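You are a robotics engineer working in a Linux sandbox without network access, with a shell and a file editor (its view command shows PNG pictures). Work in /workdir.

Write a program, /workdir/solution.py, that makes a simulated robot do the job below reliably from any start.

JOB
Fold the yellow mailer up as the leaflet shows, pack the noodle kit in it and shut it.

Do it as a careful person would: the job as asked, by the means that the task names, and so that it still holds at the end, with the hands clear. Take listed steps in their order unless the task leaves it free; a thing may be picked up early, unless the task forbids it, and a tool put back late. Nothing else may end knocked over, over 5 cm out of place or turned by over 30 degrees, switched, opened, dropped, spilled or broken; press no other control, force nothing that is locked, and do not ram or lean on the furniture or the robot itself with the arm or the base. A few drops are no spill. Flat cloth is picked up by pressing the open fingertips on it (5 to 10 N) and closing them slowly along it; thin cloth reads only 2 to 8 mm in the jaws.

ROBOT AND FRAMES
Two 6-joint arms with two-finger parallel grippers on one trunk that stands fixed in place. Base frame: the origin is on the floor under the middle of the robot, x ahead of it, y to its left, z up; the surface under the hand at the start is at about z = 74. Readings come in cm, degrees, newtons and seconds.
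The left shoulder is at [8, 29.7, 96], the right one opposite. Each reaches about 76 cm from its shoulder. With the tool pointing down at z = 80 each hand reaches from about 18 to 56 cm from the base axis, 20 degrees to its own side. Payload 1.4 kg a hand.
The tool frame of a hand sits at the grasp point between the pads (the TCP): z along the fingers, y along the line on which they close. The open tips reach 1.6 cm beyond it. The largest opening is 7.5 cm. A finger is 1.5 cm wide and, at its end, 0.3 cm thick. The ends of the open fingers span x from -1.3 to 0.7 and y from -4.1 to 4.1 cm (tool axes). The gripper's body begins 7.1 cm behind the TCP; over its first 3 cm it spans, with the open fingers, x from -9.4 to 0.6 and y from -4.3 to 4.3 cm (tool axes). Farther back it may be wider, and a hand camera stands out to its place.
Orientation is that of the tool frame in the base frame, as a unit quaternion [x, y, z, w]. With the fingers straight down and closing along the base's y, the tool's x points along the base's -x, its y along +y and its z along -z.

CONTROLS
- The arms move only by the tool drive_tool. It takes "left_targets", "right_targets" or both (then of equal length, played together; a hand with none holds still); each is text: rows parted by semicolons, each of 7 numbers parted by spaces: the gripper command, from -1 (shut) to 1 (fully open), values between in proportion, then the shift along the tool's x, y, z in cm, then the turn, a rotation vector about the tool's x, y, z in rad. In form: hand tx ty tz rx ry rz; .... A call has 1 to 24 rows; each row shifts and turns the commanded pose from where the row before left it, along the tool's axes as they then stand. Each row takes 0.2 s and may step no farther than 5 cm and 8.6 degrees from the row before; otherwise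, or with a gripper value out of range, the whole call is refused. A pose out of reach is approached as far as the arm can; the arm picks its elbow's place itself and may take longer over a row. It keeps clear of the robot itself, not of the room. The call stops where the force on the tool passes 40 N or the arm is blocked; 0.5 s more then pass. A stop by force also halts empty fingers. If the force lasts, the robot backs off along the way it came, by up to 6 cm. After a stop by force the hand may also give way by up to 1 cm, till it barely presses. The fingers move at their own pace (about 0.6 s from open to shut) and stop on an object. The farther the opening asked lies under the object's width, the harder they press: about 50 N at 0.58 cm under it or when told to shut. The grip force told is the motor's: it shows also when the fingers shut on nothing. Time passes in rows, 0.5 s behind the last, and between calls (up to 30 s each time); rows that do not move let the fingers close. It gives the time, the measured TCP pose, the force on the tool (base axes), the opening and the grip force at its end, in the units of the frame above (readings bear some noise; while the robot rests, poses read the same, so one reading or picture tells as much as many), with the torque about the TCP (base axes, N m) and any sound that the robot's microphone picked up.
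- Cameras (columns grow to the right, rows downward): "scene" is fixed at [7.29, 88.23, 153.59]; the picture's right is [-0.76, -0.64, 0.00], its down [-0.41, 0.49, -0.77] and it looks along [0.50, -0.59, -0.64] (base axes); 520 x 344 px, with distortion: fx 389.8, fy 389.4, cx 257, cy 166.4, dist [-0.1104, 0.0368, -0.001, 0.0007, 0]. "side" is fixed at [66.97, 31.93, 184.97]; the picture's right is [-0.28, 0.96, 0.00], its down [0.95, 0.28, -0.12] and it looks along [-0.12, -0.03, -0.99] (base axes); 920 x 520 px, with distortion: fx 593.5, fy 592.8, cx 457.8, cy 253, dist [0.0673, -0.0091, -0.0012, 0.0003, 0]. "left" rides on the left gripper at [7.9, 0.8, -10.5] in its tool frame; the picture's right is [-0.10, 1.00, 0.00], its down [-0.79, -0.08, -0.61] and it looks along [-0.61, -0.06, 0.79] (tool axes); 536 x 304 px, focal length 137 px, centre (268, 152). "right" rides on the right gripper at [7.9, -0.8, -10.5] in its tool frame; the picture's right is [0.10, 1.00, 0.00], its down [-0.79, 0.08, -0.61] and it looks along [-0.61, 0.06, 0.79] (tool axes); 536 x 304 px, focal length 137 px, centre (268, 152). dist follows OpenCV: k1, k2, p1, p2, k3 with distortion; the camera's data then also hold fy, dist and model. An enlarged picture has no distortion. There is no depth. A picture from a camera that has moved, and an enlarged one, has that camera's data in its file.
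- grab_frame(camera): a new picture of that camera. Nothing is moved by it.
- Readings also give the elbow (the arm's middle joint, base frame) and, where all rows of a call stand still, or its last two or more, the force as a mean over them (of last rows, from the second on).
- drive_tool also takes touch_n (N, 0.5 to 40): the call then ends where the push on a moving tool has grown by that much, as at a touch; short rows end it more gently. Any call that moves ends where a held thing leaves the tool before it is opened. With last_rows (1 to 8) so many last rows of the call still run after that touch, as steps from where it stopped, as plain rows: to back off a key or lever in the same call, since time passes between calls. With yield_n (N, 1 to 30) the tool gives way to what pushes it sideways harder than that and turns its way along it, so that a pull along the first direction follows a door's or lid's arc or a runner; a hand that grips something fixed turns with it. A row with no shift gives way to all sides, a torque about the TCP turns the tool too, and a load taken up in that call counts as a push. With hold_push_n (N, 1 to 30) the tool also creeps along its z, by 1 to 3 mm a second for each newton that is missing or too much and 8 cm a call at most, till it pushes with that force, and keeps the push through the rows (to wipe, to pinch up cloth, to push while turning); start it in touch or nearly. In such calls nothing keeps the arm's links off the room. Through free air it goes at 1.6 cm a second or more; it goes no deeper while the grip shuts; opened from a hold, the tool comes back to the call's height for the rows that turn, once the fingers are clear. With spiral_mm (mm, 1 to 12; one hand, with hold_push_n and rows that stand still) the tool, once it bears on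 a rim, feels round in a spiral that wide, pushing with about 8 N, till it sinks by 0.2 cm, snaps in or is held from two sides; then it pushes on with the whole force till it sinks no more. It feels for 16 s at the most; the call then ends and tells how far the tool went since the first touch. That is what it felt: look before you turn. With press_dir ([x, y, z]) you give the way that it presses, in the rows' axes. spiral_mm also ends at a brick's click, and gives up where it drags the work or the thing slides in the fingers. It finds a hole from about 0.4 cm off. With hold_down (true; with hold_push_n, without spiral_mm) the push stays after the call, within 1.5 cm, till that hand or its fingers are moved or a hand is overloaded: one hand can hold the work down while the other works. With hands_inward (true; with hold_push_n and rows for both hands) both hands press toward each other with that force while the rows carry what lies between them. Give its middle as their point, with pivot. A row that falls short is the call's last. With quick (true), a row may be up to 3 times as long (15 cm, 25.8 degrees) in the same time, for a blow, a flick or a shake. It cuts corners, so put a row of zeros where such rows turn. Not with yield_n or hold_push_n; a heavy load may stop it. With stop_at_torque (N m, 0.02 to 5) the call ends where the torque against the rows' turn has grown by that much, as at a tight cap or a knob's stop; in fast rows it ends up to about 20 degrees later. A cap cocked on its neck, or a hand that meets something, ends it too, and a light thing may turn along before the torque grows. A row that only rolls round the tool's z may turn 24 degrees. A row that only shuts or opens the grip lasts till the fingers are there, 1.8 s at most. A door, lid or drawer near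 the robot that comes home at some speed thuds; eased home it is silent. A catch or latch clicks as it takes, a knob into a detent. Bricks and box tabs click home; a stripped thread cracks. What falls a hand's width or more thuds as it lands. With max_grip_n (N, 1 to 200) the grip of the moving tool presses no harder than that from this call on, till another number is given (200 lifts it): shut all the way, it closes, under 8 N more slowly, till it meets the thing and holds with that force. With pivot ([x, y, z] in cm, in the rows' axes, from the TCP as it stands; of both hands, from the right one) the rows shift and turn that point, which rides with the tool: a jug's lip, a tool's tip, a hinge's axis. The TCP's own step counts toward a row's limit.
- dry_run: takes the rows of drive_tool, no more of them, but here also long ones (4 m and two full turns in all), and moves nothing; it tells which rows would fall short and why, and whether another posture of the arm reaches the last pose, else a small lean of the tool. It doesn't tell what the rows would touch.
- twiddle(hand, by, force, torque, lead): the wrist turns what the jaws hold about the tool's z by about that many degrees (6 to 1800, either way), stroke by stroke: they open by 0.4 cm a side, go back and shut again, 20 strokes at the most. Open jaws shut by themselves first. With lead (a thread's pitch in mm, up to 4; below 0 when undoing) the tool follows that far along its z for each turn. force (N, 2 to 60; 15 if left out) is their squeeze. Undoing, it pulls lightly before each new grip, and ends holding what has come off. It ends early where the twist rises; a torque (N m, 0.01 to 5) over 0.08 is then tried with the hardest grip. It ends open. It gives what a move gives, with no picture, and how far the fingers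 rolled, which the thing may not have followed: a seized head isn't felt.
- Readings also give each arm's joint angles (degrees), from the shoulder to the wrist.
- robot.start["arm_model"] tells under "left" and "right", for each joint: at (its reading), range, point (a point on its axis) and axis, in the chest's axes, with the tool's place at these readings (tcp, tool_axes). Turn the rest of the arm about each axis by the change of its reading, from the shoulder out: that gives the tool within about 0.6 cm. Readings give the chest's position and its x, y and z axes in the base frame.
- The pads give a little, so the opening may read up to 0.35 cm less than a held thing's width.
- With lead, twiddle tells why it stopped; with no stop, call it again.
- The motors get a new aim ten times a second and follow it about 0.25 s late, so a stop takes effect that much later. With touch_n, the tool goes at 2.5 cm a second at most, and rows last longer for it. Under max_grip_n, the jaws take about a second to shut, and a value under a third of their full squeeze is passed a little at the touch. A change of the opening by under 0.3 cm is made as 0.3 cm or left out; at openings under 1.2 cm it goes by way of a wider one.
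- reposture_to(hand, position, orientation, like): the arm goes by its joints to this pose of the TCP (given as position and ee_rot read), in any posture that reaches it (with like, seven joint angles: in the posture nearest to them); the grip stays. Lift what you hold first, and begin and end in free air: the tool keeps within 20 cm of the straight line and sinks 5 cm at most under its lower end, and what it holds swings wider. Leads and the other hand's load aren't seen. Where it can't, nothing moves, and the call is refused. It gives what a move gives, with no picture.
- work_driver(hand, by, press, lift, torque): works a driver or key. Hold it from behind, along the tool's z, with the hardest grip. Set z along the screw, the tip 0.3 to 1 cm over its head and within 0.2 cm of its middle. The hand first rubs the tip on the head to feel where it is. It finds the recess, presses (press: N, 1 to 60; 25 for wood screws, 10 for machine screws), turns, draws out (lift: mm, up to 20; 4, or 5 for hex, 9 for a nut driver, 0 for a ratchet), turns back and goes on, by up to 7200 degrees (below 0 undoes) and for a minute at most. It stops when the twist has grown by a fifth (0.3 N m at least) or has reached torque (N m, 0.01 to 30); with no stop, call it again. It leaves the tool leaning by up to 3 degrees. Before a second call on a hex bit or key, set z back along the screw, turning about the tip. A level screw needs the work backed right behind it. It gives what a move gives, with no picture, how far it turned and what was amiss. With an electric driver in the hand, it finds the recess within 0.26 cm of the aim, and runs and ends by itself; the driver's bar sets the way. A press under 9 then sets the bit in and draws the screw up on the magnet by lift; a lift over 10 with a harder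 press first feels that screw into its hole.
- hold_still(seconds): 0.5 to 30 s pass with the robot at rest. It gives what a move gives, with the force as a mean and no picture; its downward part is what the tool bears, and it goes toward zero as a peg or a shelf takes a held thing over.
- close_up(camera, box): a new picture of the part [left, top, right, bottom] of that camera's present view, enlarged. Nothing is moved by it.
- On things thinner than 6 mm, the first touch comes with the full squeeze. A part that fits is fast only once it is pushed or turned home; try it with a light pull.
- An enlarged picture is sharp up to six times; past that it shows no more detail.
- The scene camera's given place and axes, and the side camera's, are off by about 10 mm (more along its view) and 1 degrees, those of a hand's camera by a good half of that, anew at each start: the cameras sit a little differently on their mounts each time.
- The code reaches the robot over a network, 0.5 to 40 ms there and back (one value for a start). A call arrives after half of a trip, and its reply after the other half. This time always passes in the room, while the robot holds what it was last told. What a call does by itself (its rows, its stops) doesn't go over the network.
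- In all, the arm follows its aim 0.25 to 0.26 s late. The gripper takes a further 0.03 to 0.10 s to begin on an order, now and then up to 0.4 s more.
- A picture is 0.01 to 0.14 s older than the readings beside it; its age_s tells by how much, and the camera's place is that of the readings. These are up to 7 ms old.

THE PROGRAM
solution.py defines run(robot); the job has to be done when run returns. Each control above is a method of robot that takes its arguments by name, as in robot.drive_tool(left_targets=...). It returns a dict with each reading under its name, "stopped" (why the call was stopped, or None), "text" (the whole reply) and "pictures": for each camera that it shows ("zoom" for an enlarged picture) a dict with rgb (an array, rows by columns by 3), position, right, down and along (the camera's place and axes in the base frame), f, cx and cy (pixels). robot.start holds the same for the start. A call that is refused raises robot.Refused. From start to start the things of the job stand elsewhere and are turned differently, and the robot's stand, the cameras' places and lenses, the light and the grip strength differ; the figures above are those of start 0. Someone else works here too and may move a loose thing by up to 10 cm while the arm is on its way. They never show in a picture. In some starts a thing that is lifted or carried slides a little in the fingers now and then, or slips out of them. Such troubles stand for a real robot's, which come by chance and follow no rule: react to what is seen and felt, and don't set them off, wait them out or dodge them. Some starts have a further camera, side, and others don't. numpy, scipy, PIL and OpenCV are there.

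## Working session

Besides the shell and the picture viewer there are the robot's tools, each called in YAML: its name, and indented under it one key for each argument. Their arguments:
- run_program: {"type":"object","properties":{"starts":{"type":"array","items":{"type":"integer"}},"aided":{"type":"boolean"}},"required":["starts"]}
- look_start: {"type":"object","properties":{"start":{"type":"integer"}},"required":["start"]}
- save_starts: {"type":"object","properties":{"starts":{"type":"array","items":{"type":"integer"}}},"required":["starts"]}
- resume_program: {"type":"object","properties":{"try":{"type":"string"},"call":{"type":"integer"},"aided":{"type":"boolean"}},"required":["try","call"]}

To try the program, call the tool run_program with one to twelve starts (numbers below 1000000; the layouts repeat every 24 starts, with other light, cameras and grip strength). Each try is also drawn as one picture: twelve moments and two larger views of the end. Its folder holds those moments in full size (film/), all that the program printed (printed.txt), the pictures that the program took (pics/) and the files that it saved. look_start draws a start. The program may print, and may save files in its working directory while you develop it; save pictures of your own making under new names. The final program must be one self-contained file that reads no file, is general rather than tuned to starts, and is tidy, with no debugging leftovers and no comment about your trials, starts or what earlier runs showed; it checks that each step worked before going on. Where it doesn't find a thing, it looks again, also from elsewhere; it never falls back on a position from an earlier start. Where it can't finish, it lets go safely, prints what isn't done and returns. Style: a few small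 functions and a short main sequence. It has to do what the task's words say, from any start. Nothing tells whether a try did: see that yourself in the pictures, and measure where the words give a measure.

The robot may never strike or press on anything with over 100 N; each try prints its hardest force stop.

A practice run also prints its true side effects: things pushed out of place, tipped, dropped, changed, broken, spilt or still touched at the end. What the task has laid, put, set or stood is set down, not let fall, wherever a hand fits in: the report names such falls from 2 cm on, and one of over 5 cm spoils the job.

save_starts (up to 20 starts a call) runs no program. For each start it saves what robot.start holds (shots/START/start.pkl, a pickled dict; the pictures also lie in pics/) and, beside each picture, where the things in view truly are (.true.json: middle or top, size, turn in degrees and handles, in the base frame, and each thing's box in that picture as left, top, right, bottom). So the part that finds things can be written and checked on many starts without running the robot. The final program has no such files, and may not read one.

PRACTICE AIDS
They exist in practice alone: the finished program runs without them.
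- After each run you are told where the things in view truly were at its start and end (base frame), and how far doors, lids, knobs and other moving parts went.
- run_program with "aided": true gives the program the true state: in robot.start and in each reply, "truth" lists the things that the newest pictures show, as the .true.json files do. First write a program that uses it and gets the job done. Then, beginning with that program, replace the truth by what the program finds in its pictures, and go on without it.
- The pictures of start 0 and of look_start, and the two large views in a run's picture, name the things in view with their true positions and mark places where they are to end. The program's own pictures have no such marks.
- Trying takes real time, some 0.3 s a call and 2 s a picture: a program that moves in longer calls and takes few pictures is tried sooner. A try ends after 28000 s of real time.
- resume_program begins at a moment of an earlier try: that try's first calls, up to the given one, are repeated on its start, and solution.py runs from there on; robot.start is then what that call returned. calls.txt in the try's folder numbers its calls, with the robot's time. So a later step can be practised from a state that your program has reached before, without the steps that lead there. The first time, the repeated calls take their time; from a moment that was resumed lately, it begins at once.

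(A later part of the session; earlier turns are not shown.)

```bash
cd /workdir; ls; wc -l src/*.py; cat mk.sh; cat final.sh; cat exp.py; ls runs | tail -20
```

```text
__pycache__
exp.py
exp_chain.py
exp_keep.py
final.sh
log.txt
mk.sh
pics
runs
shots
solution.py
src
src_133
start0
t.py
tools
v
  114 src/dev.py
   20 src/frame.py
  158 src/looks.py
  305 src/motion.py
  588 src/steps.py
  394 src/steps_089.py
  221 src/vision.py
 1800 total
#!/bin/bash
# usage: mk.sh [UNTIL] [trydir:afterstage ...]   (resumes at the stage that follows afterstage)
cd /workdir; cat src/motion.py src/frame.py src/vision.py src/looks.py src/steps.py src/dev.py exp.py > solution.py
echo "UNTIL='$1'" >> solution.py; shift
python3 - "$@" >> solution.py <<'PY'
import sys,glob,re,base64,os
R={}
for arg in sys.argv[1:]:
    run,after=arg.split(':')
    for d in sorted(glob.glob(f'runs/{run}*')):
        n=len([l for l in open(d+'/calls.txt') if l[0].isdigit()]) ;log=open(d+'/log.txt').read()
        for m in re.finditer(r'== %s @(\d+) t=(\d+)'%after,log):
            R[int(m[2])]=after,base64.b64encode(open(f'{d}/cp{m[1]}.pkl','rb').read()).decode()
            c=[l.split() for l in open(d+'/calls.txt') if l[0].isdigit()]
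            base=re.search(r'^BASE (\d+)',log,re.M)
            near=[x[0] for x in c if abs(float(x[1])-int(m[2]))<.6]
            print(d,after,'rel',m[1],'t',m[2],'calls at that time',near,file=sys.stderr)
print(f'RESUME={R!r}')
PY
python3 -m py_compile solution.py
#!/bin/bash
cd /workdir; cat src/motion.py src/frame.py src/vision.py src/looks.py src/steps.py | grep -v '#dev' > solution.py; python3 -m py_compile solution.py; wc -l solution.py
TRIES=4
131_start5
132_start7
133_start1
134_start3
135_start1
136_start0
136_start2
136_start4
136_start7
137_start7
138_start0
139_start0
140_start1
140_start10
140_start11
140_start12
140_start3
140_start6
140_start8
140_start9
```

```bash
cd /workdir; cat src/motion.py src/frame.py
```

```text
import re
from contextlib import contextmanager, suppress
from functools import partial
from itertools import cycle, islice, product

import cv2
import numpy as np
from scipy.optimize import least_squares, minimize
from scipy.spatial.transform import Rotation

HANDS = ('left', 'right')
UP = np.array([0., 0., 1.])
TABLE_Z = 74.


class Trouble(Exception):
    """A step that could not be done."""


def vec(*values):
    return np.array(values, float)


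def unit(v):
    return v / np.linalg.norm(v)


def sin(degrees):
    return np.sin(np.radians(degrees))


def cos(degrees):
    return np.cos(np.radians(degrees))


def wrap(degrees):
    return (degrees + 180) % 360 - 180


def rotation(radians):
    return cv2.Rodrigues(np.asarray(radians, float))[0]


def turn(axis, degrees):
    return rotation(np.radians(degrees) * unit(np.asarray(axis, float)))


def turn_between(first, second):
    """The rotation vector from one orientation to another, in the axes of the first."""
    return Rotation.from_matrix(first.T @ second).as_rotvec()


def other(hand):
    return HANDS[hand == 'left']


def tool_axes(camera_side, lean=(0, 0, 0)):
    """A tool that points down, then leans so that the wrist goes the way of lean, by its length in degrees."""
    x = unit(vec(camera_side[0], camera_side[1], 0))
    return rotation(np.radians(np.cross(UP, lean))) @ np.stack([x, np.cross(-UP, x), -UP], 1)


# ---- The arm: a pose is (place of the fingertips' end, orientation) ----

SHOULDER = {'left': vec(6, 30, 96), 'right': vec(6, -30, 96)}
UPPER_ARM, FOREARM, ELBOW_BEND, WRIST = 26.4, 25.23, np.radians(13.75), 7.39
WRIST_TO_TIP, TCP_TO_TIP = vec(4.38, 0, 18.25), vec(0, 0, 1.6)
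WIDEST = 7.5
JOINT_LOW = np.radians([-140, -88, 33, -88, -88, -118])
JOINT_HIGH = np.radians([140, 118, 175, 88, 88, 118])
JOINT_STIFFNESS = vec(28000, 28000, 28000, 2200, 1800, 1000)


def forward(hand, q):
    """The pose at these joint angles, and how the fingertips move with each joint."""
    swing = rotation(q[0] * UP)
    shoulder = SHOULDER[hand] + 2 * swing[:, 0]
    elbow = shoulder + UPPER_ARM * swing @ vec(np.sin(q[1]), 0, np.cos(q[1]))
    fore = q[1] + q[2] - ELBOW_BEND
    pitch_joint = elbow + FOREARM * swing @ vec(np.sin(fore), 0, np.cos(fore))
    pitched = swing @ rotation([0, q[1:4].sum(), 0])
    wrist = pitch_joint + WRIST * pitched[:, 2]
    axes = pitched @ rotation([q[4], 0, 0]) @ rotation([0, 0, q[5]])
    tip = wrist + axes @ WRIST_TO_TIP
    points = np.array([SHOULDER[hand], shoulder, elbow, pitch_joint, wrist, wrist])
    hinges = np.array([UP] + 3 * [swing[:, 1]] + [pitched[:, 0], axes[:, 2]])
    return (tip, axes), np.cross(hinges, tip - points)


def joints(hand, pose):
    """The joint angles of a pose; beyond the arm's length the elbow comes out below its range."""
    wrist = pose[0] - pose[1] @ WRIST_TO_TIP - SHOULDER[hand]
    swing = np.arctan2(wrist[1], wrist[0])
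    axes = rotation(-swing * UP) @ pose[1]
    pitch = np.arctan2(axes[0, 2], axes[2, 2]) % (2 * np.pi)
    out = np.hypot(*wrist[:2]) - 2 - WRIST * np.sin(pitch)
    up = wrist[2] - WRIST * np.cos(pitch)
    bend = np.arccos(np.clip((out ** 2 + up ** 2 - UPPER_ARM ** 2 - FOREARM ** 2) / (2 * UPPER_ARM * FOREARM), -1, 1))
    lift = np.arctan2(out, up) - np.arctan2(FOREARM * np.sin(bend), UPPER_ARM + FOREARM * np.cos(bend))
    elbow = bend + ELBOW_BEND
    return vec(swing, lift, elbow, pitch - lift - elbow,
               np.arcsin(np.clip(-axes[1, 2], -1, 1)), np.arctan2(axes[1, 0], axes[1, 1]))


REST_RATES = {hand: forward(hand, joints(hand, (SHOULDER[hand] + (24, 0, -6), tool_axes((-1, 0)))))[1] for hand in HANDS}


def slack(hand, pose):
    """Degrees by which the pose keeps off the nearest joint limit."""
    q = joints(hand, pose)
    return np.degrees(min((q - JOINT_LOW).min(), (JOINT_HIGH - q).min()))


def nearest_reach(hand, pose):
    """The pose itself or, where a joint would pass its limit, one that turns the tool as little as keeps the fingertips there."""
    if slack(hand, pose) > 3:
        return pose

    def misses(q):
        tip, axes = forward(hand, q)[0]
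        return np.r_[tip - pose[0], 2 * turn_between(axes, pose[1])]

    start = np.clip(joints(hand, pose), JOINT_LOW + .06, JOINT_HIGH - .06)
    return forward(hand, least_squares(misses, start, bounds=(JOINT_LOW + .05, JOINT_HIGH - .05)).x)[0]


def corrected(hand, pose, errors):
    """Where a pose that the motors tell truly lies. The errors are six of the joints and a shift of the fingertips."""
    tip, axes = forward(hand, joints(hand, pose) + errors[:6])[0]
    return tip + errors[6:9] - errors[:6] @ REST_RATES[hand], axes


def for_motors(hand, pose, errors):
    """The pose to ask of the motors."""
    tip = pose[0] - errors[6:9] + errors[:6] @ REST_RATES[hand]
    q = joints(hand, (tip, pose[1]))
    reached, axes = forward(hand, q - errors[:6])[0]
    return nearest_reach(hand, (reached + tip - forward(hand, q)[0][0], axes))


def loaded(hand, pose, force):
    """The aim with which the soft arm stands at a pose while it exerts a force there."""
    q = joints(hand, pose)
    return forward(hand, q + forward(hand, q)[1] @ force / JOINT_STIFFNESS)[0]


def lifted(pose, height):
    return pose[0] + height * UP, pose[1]


def backed(pose, depth):
    return pose[0] - depth * pose[1][:, 2], pose[1]


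def swung(pose, point, axis, degrees):
    spin = turn(axis, degrees)
    return point + spin @ (pose[0] - point), spin @ pose[1]


def relative(pose, base):
    return (pose[0] - base[0]) @ base[1], base[1].T @ pose[1]


def combined(base, pose):
    return base[0] + base[1] @ pose[0], base[1] @ pose[1]


def blend(first, second, share):
    return (first[0] + share * (second[0] - first[0]),
            first[1] @ rotation(share * turn_between(first[1], second[1])))


def row_text(first, second):
    grip = np.clip(2 * second[2] / WIDEST - 1, -1, 1)
    shift = first[1].T @ (second[0] - second[1] @ TCP_TO_TIP - first[0]) + TCP_TO_TIP
    return ' '.join('%.5f' % v for v in (grip, *shift, *turn_between(first[1], second[1])))


def in_rows(starts, paths, step):
    """Cuts the hands' paths into rows of (fingertips, orientation, opening), leg by leg together."""
    rows = {hand: [starts[hand]] for hand in paths}
    for leg in range(max(map(len, paths.values()))):
        ends = {hand: (rows[hand][-1], (*path[min(leg, len(path) - 1)], rows[hand][-1][2])) for hand, path in paths.items()}
        count = int(np.ceil(max(max(np.linalg.norm(b[0] - a[0]) / step, 1, abs(b[2] - a[2]) / step,
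                                    np.linalg.norm(turn_between(a[1], b[1])) / .11) for a, b in ends.values())))
        for hand, (a, b) in ends.items():
            rows[hand] += [(*nearest_reach(hand, blend(a, b, share)), a[2] + share * (b[2] - a[2]))
                           for share in np.arange(1, count + 1) / count]
    return rows


class Arms:
    """Both arms, driven to true poses once their errors are known."""

    def __init__(self, robot):
        self.robot, self.reply, self.clicks = robot, robot.start, 0
        self.errors = {name: np.zeros(15) for name in (*HANDS, 'scene')}
        self.command = {hand: self.reading(hand) for hand in HANDS}
        self.gap = {hand: WIDEST if self.width(hand) > 4 else 0. for hand in HANDS}

    def call(self, control, **arguments):
        try:
            reply = getattr(self.robot, control)(**arguments)
        except self.robot.Refused as refusal:
            raise Trouble(f'the robot refused: {refusal}') from refusal
        self.clicks += sum(line.count('click') for line in reply['text'].splitlines() if 'heard' in line)
        if 'left_position' in reply:
            self.reply = reply
        return reply

    def reading(self, hand):
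        axes = Rotation.from_quat(self.reply[hand + '_ee_rot']).as_matrix()
        return self.reply[hand + '_position'] + axes @ TCP_TO_TIP, axes

    def pose(self, hand):
        return corrected(hand, self.reading(hand), self.errors[hand])

    def aim(self, hand):
        return corrected(hand, self.command[hand], self.errors[hand])

    def lag(self, hand):
        """How far the fingertips are kept from their aim."""
        return self.aim(hand)[0] - self.pose(hand)[0]

    def force(self, hand):
        return vec(*self.reply[hand + '_ft_force'])

    def width(self, hand):
        return self.reply[hand + '_gripper_width']

    def wait(self, seconds):
        self.call('hold_still', seconds=seconds)

    def move(self, hand, poses, step=3., **options):
        self.move_both({hand: poses}, step, **options)

    def push(self, hand, poses, step, **options):
        """Moves from pose to pose against no more than card's spring."""
        for pose in poses:
            self.move(hand, [pose], step, **options)
            if VERBOSE: angles(self, 'push', hands=[hand], cam=hand)  #dev
            if np.linalg.norm(self.lag(hand)) > 2.2:
                raise Trouble('a hand got caught')

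    def move_both(self, paths, step=3., **options):
        """Drives each hand through its poses; a third entry of a pose is the jaws' opening."""
        if any(pose[0][2] < TABLE_Z + 2 and slack(hand, pose) < -4 for hand, path in paths.items() for pose in path):
            raise Trouble('a place on the table is out of reach')
        self.drive({hand: [(*for_motors(hand, pose, self.errors[hand]), *pose[2:]) for pose in path]
                    for hand, path in paths.items()}, step, options)

    def drive(self, paths, step, options):
        rows = in_rows({hand: (*self.command[hand], self.gap[hand]) for hand in paths}, paths, step)
        total = min(map(len, rows.values())) - 1
        for first in range(0, total, 24):
            last = min(total, first + 24)
            targets = {hand + '_targets': ';'.join(row_text(*rows[hand][k:k + 2]) for k in range(first, last)) for hand in paths}
            reply = self.call('drive_tool', **targets, **options)
            self.command.update({hand: rows[hand][last][:2] for hand in paths})
            self.gap.update({hand: rows[hand][last][2] for hand in paths})
            if reply['stopped']:
                wanted, self.command = self.command, {hand: self.reading(hand) for hand in HANDS}
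                if 'left the tool' not in reply['stopped']:
                    raise Trouble('a hand met something: ' + reply['stopped'])
                row = first + int(re.search(r'row (\d+)', reply['stopped']).group(1))
                return self.drive({hand: rows[hand][row:] if hand in paths else [wanted[hand]] for hand in HANDS}, step, options)
            short = re.search(r'out of reach.*?row (\d+).*?short by ([\d.]+) cm', reply['text'])
            if short:
                for hand in paths:
                    self.command_afresh(hand)
                if float(short[2]) > 2:
                    raise Trouble('a place is out of reach')
                rest = {hand: rows[hand][first + int(short[1]) + 1:] for hand in paths}
                return self.drive(rest, step, options) if all(rest.values()) else None

    def command_afresh(self, hand):
        """Makes the command known again after a call that ended elsewhere than it was told."""
        self.command[hand] = self.reading(hand)
        with suppress(Trouble):
            self.call('reposture_to', hand=hand, position=list(self.reply[hand + '_position']),
                      orientation=list(self.reply[hand + '_ee_rot']))

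    def route(self, hand, pose, height):
        """Poses that lead up to a height, across by the joints, and down to a pose."""
        ends = [nearest_reach(hand, (vec(*tip[:2], max(tip[2], TABLE_Z + height)), axes)) for tip, axes in (self.aim(hand), pose[:2])]
        first, last = (joints(hand, end) for end in ends)
        across = [forward(hand, first + share * (last - first))[0] for share in np.linspace(0, 1, 7)]
        return [(vec(*tip[:2], max(tip[2], TABLE_Z + height)), axes) for tip, axes in across] + [pose]

    def travel(self, poses, height=10.):
        self.move_both({hand: self.route(hand, pose, height) for hand, pose in poses.items()}, step=4.)

    def feel_down(self, poses):
        """Lowers hands from about a centimetre above a surface until they touch it. Gives the poses of touch."""
        self.move_both({hand: [pose] for hand, pose in poses.items()}, step=1.5)
        free = {hand: self.force(hand) for hand in poses}
        touch = {}
        for depth in np.arange(.3, 3.1, .3):
            self.move_both({hand: [lifted(pose, -depth)] for hand, pose in poses.items() if hand not in touch})
            for hand in set(poses) - set(touch):
                if (self.force(hand) - free[hand])[2] > 3.5:
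                    touch[hand] = (vec(*poses[hand][0][:2], self.pose(hand)[0][2]), poses[hand][1])
            if len(touch) == len(poses):
                return touch
        raise Trouble('there was nothing to touch under the hand')


class Frame:
    """Where a thing lies on the table. The mailer's x runs along its base and its y toward the lid."""

    def __init__(self, x, y, yaw):
        self.place, self.yaw, self.axes = vec(x, y, TABLE_Z), yaw, turn(UP, yaw)
        self.x, self.y = self.axes[:, 0], self.axes[:, 1]

    def at(self, x, y, z=0.):
        return self.place + self.axes @ vec(x, y, z)

    def local(self, point):
        return (point - self.place) @ self.axes

    def carry(self, faces):
        return [face @ self.axes.T + self.place for face in faces]

    def toward(self, goal, share):
        return Frame(*(self.place + share * (goal.place - self.place))[:2], self.yaw + share * wrap(goal.yaw - self.yaw))
```

```bash
cd /workdir; cat src/vision.py src/looks.py
```

```text
# ---- What the things look like ----

def both_sides(outline):
    return outline + [(-x, y) for x, y in outline[::-1]]


def both_ends(outline):
    return outline + [(x, -y) for x, y in outline[::-1]]


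def blank_panels():
    """Each panel of the flat blank as (the panel that it hangs on, a point of its crease, its way out, its outline)."""
    panels = {
        'base': (None, (0, 6.6), (0, -1), both_sides([(10.59, -6.6), (10.59, 6.6)])),
        'front': ('base', (0, -6.6), (0, -1), both_sides([(.4, -11.85), (.9, -12.3), (1.05, -12.82), (10.34, -12.82), (10.34, -6.6)])),
        'back': ('base', (0, 6.6), (0, 1), both_sides([(10.34, 6.6), (10.34, 12.82)])),
        'lid': ('back', (0, 12.82), (0, 1), both_sides([(9.76, 12.82), (9.76, 25.77)])),
        'tuck': ('lid', (0, 25.77), (0, 1), both_sides([(9.3, 25.77), (9.3, 29.3), (8.7, 30.7), (7.3, 31.32)]))}
    ear = [(10.34, 6.84), (16.1, 6.84), (16.45, 7.17), (16.45, 11.1), (14.04, 12.39), (10.34, 12.68)]
    wing = [(9.76, 13), (10.4, 13.1), (11.4, 13.6), (12.88, 15), (14.04, 16.65), (15.06, 18.47), (15.06, 23.32), (9.76, 25.25)]
    for hand, side in SIDE.items():
        for name, parent, outline in [
                ('front ear', 'front', [(x, -y) for x, y in ear]), ('back ear', 'back', ear), ('wing', 'lid', wing),
                ('side', 'base', both_ends([(10.59, 6.7), (16.77, 6.7)])),
                ('rim', hand + ' side', both_ends([(16.77, 6.42), (17.26, 6.42)])),
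                ('liner', hand + ' rim', both_ends([(17.26, 6.42), (23.2, 6.1)]))]:
            outline = [(side * x, y) for x, y in outline]
            panels[f'{hand} {name}'] = parent, outline[0], (side, 0), outline
    return panels


def rim_points(corners):
    """Points about a centimetre apart round a polygon; its corners are among them."""
    return np.concatenate([np.linspace(a, b, int(np.linalg.norm(b - a)) + 1, endpoint=False)
                           for a, b in zip(corners, np.roll(corners, -1, 0))])


SIDE = {'left': -1, 'right': 1}
PANELS = blank_panels()
RIMS = {name: rim_points(np.array([(x, y, 0.) for x, y in panel[3]])) for name, panel in PANELS.items()}


def mailer_faces(folds):
    """The mailer's panels in its own frame, with the creases folded by the given degrees.
    While the back crease is only a little bent, the lid lies flat and the base stands off the table."""
    folds = {**folds, 'base': folds['back'] if 0 < folds.get('back', 0) < 25 else 0}
    placed = {None: (np.eye(3), .1 * UP)}
    for name, (parent, (x, y), (dx, dy), _) in PANELS.items():
        axes, shift = placed[parent]
        folded = axes @ turn((dy, -dx, 0), folds.get(name, 0))
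        placed[name] = folded, shift + (axes - folded) @ vec(x, y, 0)
    return [RIMS[name] @ placed[name][0].T + placed[name][1] for name in PANELS]


KIT_LENGTH, KIT_WIDTH, KIT_HEIGHT, KIT_STRIPE = 17., 5.6, 3.8, .25


def kit_faces():
    """The red of the kit's top and long sides, each running anticlockwise as seen from outside."""
    x, y, z = KIT_LENGTH / 2, KIT_WIDTH / 2, KIT_HEIGHT
    near, low = KIT_STRIPE * KIT_WIDTH - y, KIT_STRIPE * KIT_HEIGHT
    return [rim_points(np.array(corners)) for corners in (
        [(-x, near, z), (x, near, z), (x, y, z), (-x, y, z)],
        [(-x, -y, low), (x, -y, low), (x, -y, z), (-x, -y, z)], [(x, y, low), (-x, y, low), (-x, y, z), (x, y, z)])]


class View:
    """A picture with its camera."""

    def __init__(self, name, picture, reading, errors):
        self.name, self.picture, self.reading = name, picture, reading
        self.correct(errors)
        self.rgb = cv2.GaussianBlur(picture['rgb'].astype(np.float32), (0, 0), .7)
        red, green, blue = np.moveaxis(self.rgb + 2, 2, 0)
        self.yellow = (green > 1.7 * blue) & (red < 1.8 * green) & (green > 25)
        printed = ((red > 1.6 * green) & (green < 1.7 * blue) & (red > 35)).astype(np.uint8)
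        printed = cv2.morphologyEx(printed, cv2.MORPH_CLOSE, np.ones((3, 3)))
        self.red = np.zeros(printed.shape, np.uint8)
        for patch in cv2.findContours(printed, cv2.RETR_EXTERNAL, cv2.CHAIN_APPROX_SIMPLE)[0]:
            cv2.fillConvexPoly(self.red, cv2.convexHull(patch), 1)
        self.red = self.red > 0
        self.plain = (blue > .3 * np.percentile(blue, 85)) | self.yellow | self.red
        self.proof = {colour: (1.6 * mask - .6 * self.plain).astype(np.float32) for colour, mask in (('yellow', self.yellow), ('red', self.red))}
        slope = np.hypot(*np.gradient(np.log(red + green + 16)))
        inner = cv2.erode(self.yellow.astype(np.uint8), np.ones((3, 3))) > 0
        grain = np.median(slope[inner]) if inner.any() else 1
        self.relief = inner * (np.clip((slope - grain) / (grain + .025), 0, 1) - .25)

    def correct(self, errors):
        """Puts the camera where it truly is; the last six errors are those of its mount."""
        place, axes = vec(*self.picture['position']), np.stack([self.picture[key] for key in ('right', 'down', 'along')], 1)
        if self.name in HANDS:
            tip, tool = corrected(self.name, self.reading, errors)
            spin = tool @ self.reading[1].T
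            place, axes = tip + spin @ (place - self.reading[0]), spin @ axes
        self.place, self.axes = place + axes @ errors[9:12], axes @ rotation(errors[12:])

    def pixels(self, points):
        picture = self.picture
        local = (points - self.place) @ self.axes
        x, y = np.moveaxis(np.clip(local[..., :2] / np.maximum(local[..., 2:], .5), -9, 9), -1, 0)
        k1, k2, p1, p2, _ = picture.get('dist', np.zeros(5))
        square = np.minimum(x * x + y * y, 2)
        scale = 1 + k1 * square + k2 * square ** 2
        x, y = x * scale + 2 * p1 * x * y + p2 * (square + 2 * x * x), y * scale + 2 * p2 * x * y + p1 * (square + 2 * y * y)
        return np.stack([picture['cx'] - .5 + picture['f'] * x, picture['cy'] - .5 + picture.get('fy', picture['f']) * y], -1)

    def sample(self, image, pixels):
        """An image's values at pixels given as a table; 0 outside the picture."""
        return cv2.remap(image.astype(np.float32), pixels.astype(np.float32), None, cv2.INTER_LINEAR)

    def drawn(self, faces, colour):
        """The pixels that the faces cover; the kit's show from outside only."""
        mask = np.zeros(self.yellow.shape, np.uint8)
        for face in faces:
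            corners = np.round(16 * self.pixels(face)).astype(np.int32)
            if colour == 'yellow' or cv2.contourArea(corners, oriented=True) < 0:
                cv2.fillPoly(mask, [corners], 1, shift=4)
        return mask

    def inner_edges(self, faces):
        """How well the rims of the faces that are in sight fall on changes of shade within the yellow."""
        rims = np.zeros(self.yellow.shape, np.uint8)
        for face in sorted(faces, key=lambda face: -np.linalg.norm(face.mean(0) - self.place)):
            corners = [np.round(16 * self.pixels(face)).astype(np.int32)]
            cv2.fillPoly(rims, corners, 0, shift=4)
            cv2.polylines(rims, corners, True, 1, 2, shift=4)
        return self.relief[rims > 0].sum()

    def outline(self, faces, colour, reach):
        """Looks for the colour's edge across the faces' silhouette. Gives the numbers of the points that have one,
        their normals and where it lies, and how many points should have one."""
        rims = [self.pixels(face) for face in faces]
        points = np.concatenate(rims)
        along = np.concatenate([np.roll(rim, -1, 0) - np.roll(rim, 1, 0) for rim in rims])
        normals = along[:, ::-1] * (1, -1) / (np.linalg.norm(along, axis=1, keepdims=True) + 1e-9)
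        across = lambda offsets: points[:, None] + normals[:, None] * offsets[:, None]
        covered = self.sample(self.drawn(faces, colour), across(vec(-3.5, -2, 2, 3.5))).reshape(-1, 2, 2).mean(2)
        normals *= np.sign(covered[:, :1] - covered[:, 1:])
        silhouette = np.abs(covered[:, 0] - covered[:, 1]) > .9
        offsets = np.arange(-reach - 2, reach + 2.1, .5)
        tint = self.rgb @ {'yellow': vec(0, 1, -1), 'red': vec(1, -1.3, 0)}[colour]
        proof, tint = (self.sample(image, across(offsets)) for image in (self.proof[colour], tint))
        drop = np.clip(tint[:, 3:-5] - tint[:, 5:-3], 0, None) * (proof[:, :-8] > .4) * (proof[:, 8:] < -.3)
        offsets = offsets[4:-4]
        peak = offsets[np.argmax(drop / (1 + (offsets / reach) ** 2), 1)]
        weight = drop ** 2 * (np.abs(offsets - peak[:, None]) < 1.6)
        found = np.flatnonzero(silhouette & (weight.sum(1) > 0))
        shift = weight[found] @ offsets / weight[found].sum(1)
        in_sight = self.sample(self.plain, across(np.arange(-3., 4))).min(1) > .5
        return found, normals[found], points[found] + shift[:, None] * normals[found], (silhouette & in_sight).sum()


def fit(views, colour, arrange, guess, spread, reaches=(14, 9, 5, 3, 3)):
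    """Finds the values with which the silhouettes of the faces that arrange gives lie on the colour's edges.
    Gives the values and the share of the silhouettes that agrees."""
    guess = values = vec(*guess)
    for reach in reaches:
        faces = arrange(values)
        edges = [view.outline(faces, colour, reach) for view in views]

        def misses(trial):
            points = np.concatenate(arrange(trial))
            return np.concatenate([((view.pixels(points[found]) - spots) * normals).sum(1)
                                   for view, (found, normals, spots, _) in zip(views, edges)])

        def costs(trial):
            miss, scale = misses(trial), reach / 4
            return np.r_[np.sign(miss) * scale * np.sqrt(np.log1p((miss / scale) ** 2)), (trial - guess) / spread]

        values = least_squares(costs, values, x_scale=spread, max_nfev=6).x
    return values, (np.abs(misses(values)) < 1.8).sum() / max(30, sum(edge[3] for edge in edges))


def search(views, colour, faces, xs, ys, yaws):
    """The best of a grid of frames for the faces, by how much of them falls on their colour."""
    points = np.concatenate([face.mean(0) + share * (face[start::2 * len(faces) // 4 + 1] - face.mean(0)) for face in faces
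                             for start, share in ((0, .9), (4, .5))])
    places = np.array([(x, y, TABLE_Z) for x in xs for y in ys])
    scores = [sum(view.sample(view.proof[colour], view.pixels(places[:, None] + points @ turn(UP, yaw).T)).mean(1)
                  for view in views) for yaw in yaws]
    yaw, place = np.unravel_index(np.argmax(scores), np.shape(scores))
    return Frame(*places[place, :2], yaws[yaw])


def cover(views, colour, faces):
    """Grows with each pixel of their colour that the faces cover and falls with each of another."""
    return sum(cv2.sumElems(view.proof[colour] * view.drawn(faces, colour))[0] for view in views)


def climb(score, guess, steps):
    """The values near a guess that score best."""
    values = vec(*guess)
    for size in (1, .5, .2):
        simplex = np.vstack([values, values + size * np.diag(steps)])
        values = minimize(lambda v: -score(v), values, method='Nelder-Mead', options=dict(initial_simplex=simplex, xatol=.03, fatol=3)).x
    return values


ARM_SPREAD = np.r_[np.radians([1, 1, 1, 4, 2, 2]), .3, .3, .3, .8, .5, .9, np.radians([.5, .5, .5])]
SCENE_SPREAD = np.r_[1, 1, 2, np.radians([1, 1, 1])]


def fit_errors(views, frame):
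    """Finds the errors of both arms and their cameras and of the scene camera from views of the flat blank.
    Gives them, the blank's frame and the share of its silhouettes that agrees."""
    flat = mailer_faces({})

    def errors(values):
        return {'left': values[3:18], 'right': values[18:33], 'scene': np.r_[np.zeros(9), values[33:]]}

    def arrange(values):
        for view in views:
            view.correct(errors(values)[view.name])
        return Frame(*values[:3]).carry(flat)

    spread = np.r_[9, 9, 20, ARM_SPREAD, ARM_SPREAD, SCENE_SPREAD] / 6
    values, share = fit(views, 'yellow', arrange, np.r_[frame.place[:2], frame.yaw, np.zeros(36)], spread, (25, 18, 12, 8, 5, 4))
    return errors(values), Frame(*values[:3]), share


# ---- Looking ----

OVER_LID = 27.
SWINGS = 0, 30, 15


def toward_shoulder(hand, point):
    return unit((SHOULDER[hand] - point) * (1, 1, 0))


def leaning(hand, poses_at, least=0):
    """The poses at the least lean of the tool with which the hand reaches all of them, or comes nearest to it."""
    return poses_at(max(range(least, 61, 5), key=lambda lean: min(16, *(slack(hand, pose) for pose in poses_at(lean)))))


def take_view(arms, camera):
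    picture = arms.call('grab_frame', camera=camera)['pictures'][camera]
    return View(camera, picture, arms.reading(camera) if camera in HANDS else None, arms.errors[camera])


def stand_by(arms, hands=HANDS, swing=0):
    """Takes hands aside, to where their cameras look in on the work."""
    def pose(side):
        out = vec(-sin(swing), -side * cos(swing), 0)
        return vec(45, 0, TABLE_Z + 19) + 23 * out, tool_axes(turn(UP, -20 * side) @ out, 40 * out), WIDEST

    poses = {hand: pose(SIDE[hand]) for hand in hands if np.linalg.norm(arms.aim(hand)[0] - pose(SIDE[hand])[0]) > .5}
    if poses:
        arms.travel(poses, OVER_LID)


def survey_poses(hand, target, count=12):
    """Poses from which a hand's camera sees a place, as unlike in their joints as can be."""
    dice, side, poses = np.random.default_rng(0), -SIDE[hand], []
    for x, y, z, roll, lean, way in dice.uniform((30, -10, 10, 0, 0, 0), (47, 24, 16, 360, 62, 360), (4000, 6)):
        tip, axes = vec(x, side * y, TABLE_Z + z), tool_axes((cos(roll), sin(roll)), lean * vec(cos(way), sin(way), 0))
        camera, gaze, wrist = tip + axes @ (7.9, 0, -12.1), axes @ (-.61, 0, .79), tip - axes @ WRIST_TO_TIP
        if (camera[2] > TABLE_Z + 14 and gaze[2] < -.35 and gaze @ unit(target - camera) > .6 and wrist[0] > 24
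                and side * wrist[1] > -8 and slack(hand, (tip, axes)) > 8):
            poses.append((tip, axes))
    angles, chosen = np.array([joints(hand, pose) for pose in poses]), [0]
    while len(chosen) < count:
        chosen.append(np.linalg.norm(angles[:, None] - angles[chosen], axis=2).min(1).argmax())
    return [poses[k] for k in sorted(chosen, key=lambda k: angles[k, 5])]


def search_mailer(views, folds):
    return search(views, 'yellow', mailer_faces(folds), np.arange(26, 67, 2.5), np.arange(-25, 51, 2.5), range(0, 360, 10))


def calibrate(arms):
    """Looks at the flat blank from many poses, which tells the errors of the arms and cameras. Gives the blank's frame."""
    for swing in SWINGS:
        stand_by(arms, swing=swing)
        views = [take_view(arms, camera) for camera in ('scene', *HANDS)]
        frame = search_mailer(views, {})
        for hand in HANDS:
            arms.travel({other(hand): (vec(25, 42 * SIDE[hand], TABLE_Z + 18), tool_axes((-1, 0)))}, 14)
            for pose in survey_poses(hand, frame.at(0, 6)):
                arms.travel({hand: pose}, 13)
                views.append(take_view(arms, hand))
        errors, frame, share = fit_errors(views, search_mailer(views, {}))
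        note('calibrated', share, *[np.r_[np.degrees(errors[h][:6]), errors[h][6:12]].round(1) for h in HANDS])  #dev
        if share > .75:
            arms.errors = errors
            return frame
    raise Trouble('the flat mailer was not found')


class Mailer:
    """Where the mailer lies and how far its creases are folded."""

    def __init__(self, arms, frame):
        self.arms, self.frame, self.folds = arms, frame, {}

    def look(self, expected=None, hands=HANDS):
        """Finds the mailer anew; expected tells of the creases that have been worked on since the last look."""
        for swing in SWINGS:
            stand_by(self.arms, hands, swing)
            views = [take_view(self.arms, camera) for camera in ('scene', *hands)]
            if (self.match(views, self.frame, expected or {})
                    or self.match(views, search_mailer(views, {**self.folds, **(expected or {})}), expected or {})):
                return self.frame
        raise Trouble('the mailer is not to be made out')

    def match(self, views, frame, expected):
        folds = {**self.folds, **expected}

        def faces(place, changes):
            return Frame(*place).carry(mailer_faces({**folds, **changes}))

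        def likeness(name, angle):
            shape = faces(place, {name: angle})
            return (cover(views, 'yellow', shape) + 2 * sum(view.inner_edges(shape) for view in views)
                    - 5 * min(30, abs(angle - expected[name])))

        place = *frame.place[:2], frame.yaw
        for _ in range(2):
            for name in expected:
                folds[name] = max(range(-30, 116, 5), key=lambda angle: likeness(name, angle))
            place = climb(lambda trial: cover(views, 'yellow', faces(trial, {})), place, (1.5, 1.5, 6))
        values, share = fit(views, 'yellow', lambda v: Frame(*v[:3]).carry(mailer_faces(dict(zip(folds, v[3:])))),
                            (*place, *folds.values()), (1, 1, 3) + (2,) * len(folds), (7, 4, 3))
        compare(self.arms, values, folds, share);keep(self, views, expected)  #dev
        if share > .7:
            self.frame, self.folds = Frame(*values[:3]), dict(zip(folds, values[3:]))
        return share > .7


def match_kit(views, guess, steps):
    """The kit's pose, if the views show it near a guess. It is shifted, pitched and turned by about the given steps."""
    def pose(values):
        return combined(guess, (values[:3], rotation(np.radians((0, *values[3:])))))

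    def faces(values, half):
        place, axes = combined(pose(values), (np.zeros(3), turn(UP, half)))
        return [face @ axes.T + place for face in kit_faces()]

    fits = [(climb(lambda values: cover(views, 'red', faces(values, half)), np.zeros(5), steps), half) for half in (0, 180)]
    best = max(fits, key=lambda found: cover(views, 'red', faces(*found)))
    area = sum((view.drawn(faces(*best), 'red') & view.plain).sum() for view in views)
    compare_kit(pose(best[0]), best[0], cover(views, 'red', faces(*best)), area)  #dev
    return pose(best[0]) if cover(views, 'red', faces(*best)) > 100 + .3 * area else None


def look_at_kit(arms, spot):
    """Looks at a place from two sides with the right hand."""
    views = []
    for swing, height in (40, OVER_LID), (-40, 12):
        side = turn(UP, swing) @ toward_shoulder('right', spot)
        poses_at = lambda lean: [backed((spot + 2 * UP, tool_axes(side, 12 * side + lean * toward_shoulder('right', spot))), 16)]
        arms.travel({'right': leaning('right', poses_at)[0]}, height)
        views.append(take_view(arms, 'right'))
    return views


def spot_kit(views, middle, span):
    """The kit's frame, if the views show it lying within a span of a place."""
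    near = search(views, 'red', kit_faces()[:1], *(at + np.arange(-span, span, 1.5) for at in middle[:2]), range(0, 180, 12))
    kit = match_kit(views, (near.at(0, KIT_STRIPE * KIT_WIDTH / 2), near.axes), (2, 2, 0, 0, 10))
    return kit and Frame(*kit[0][:2], np.degrees(np.arctan2(kit[1][1, 0], kit[1][0, 0])))


def find_kit(arms, spot):
    """Finds the kit from close by: near the place where it should be, or else anywhere on the table."""
    for place in (spot, vec(45, -25, TABLE_Z), vec(65, -22, TABLE_Z), vec(38, -5, TABLE_Z)):
        views = look_at_kit(arms, place)
        kit = spot_kit(views, place, 15) or spot_kit(views + [take_view(arms, 'scene'), take_view(arms, 'left')], (52, -10), 33)
        for _ in range(3):
            if kit is None:
                break
            if np.linalg.norm(kit.place - place) < 6:
                return kit
            place = kit.place
            kit = spot_kit(look_at_kit(arms, place), place, 15)
    raise Trouble('the noodle kit was not found')
```

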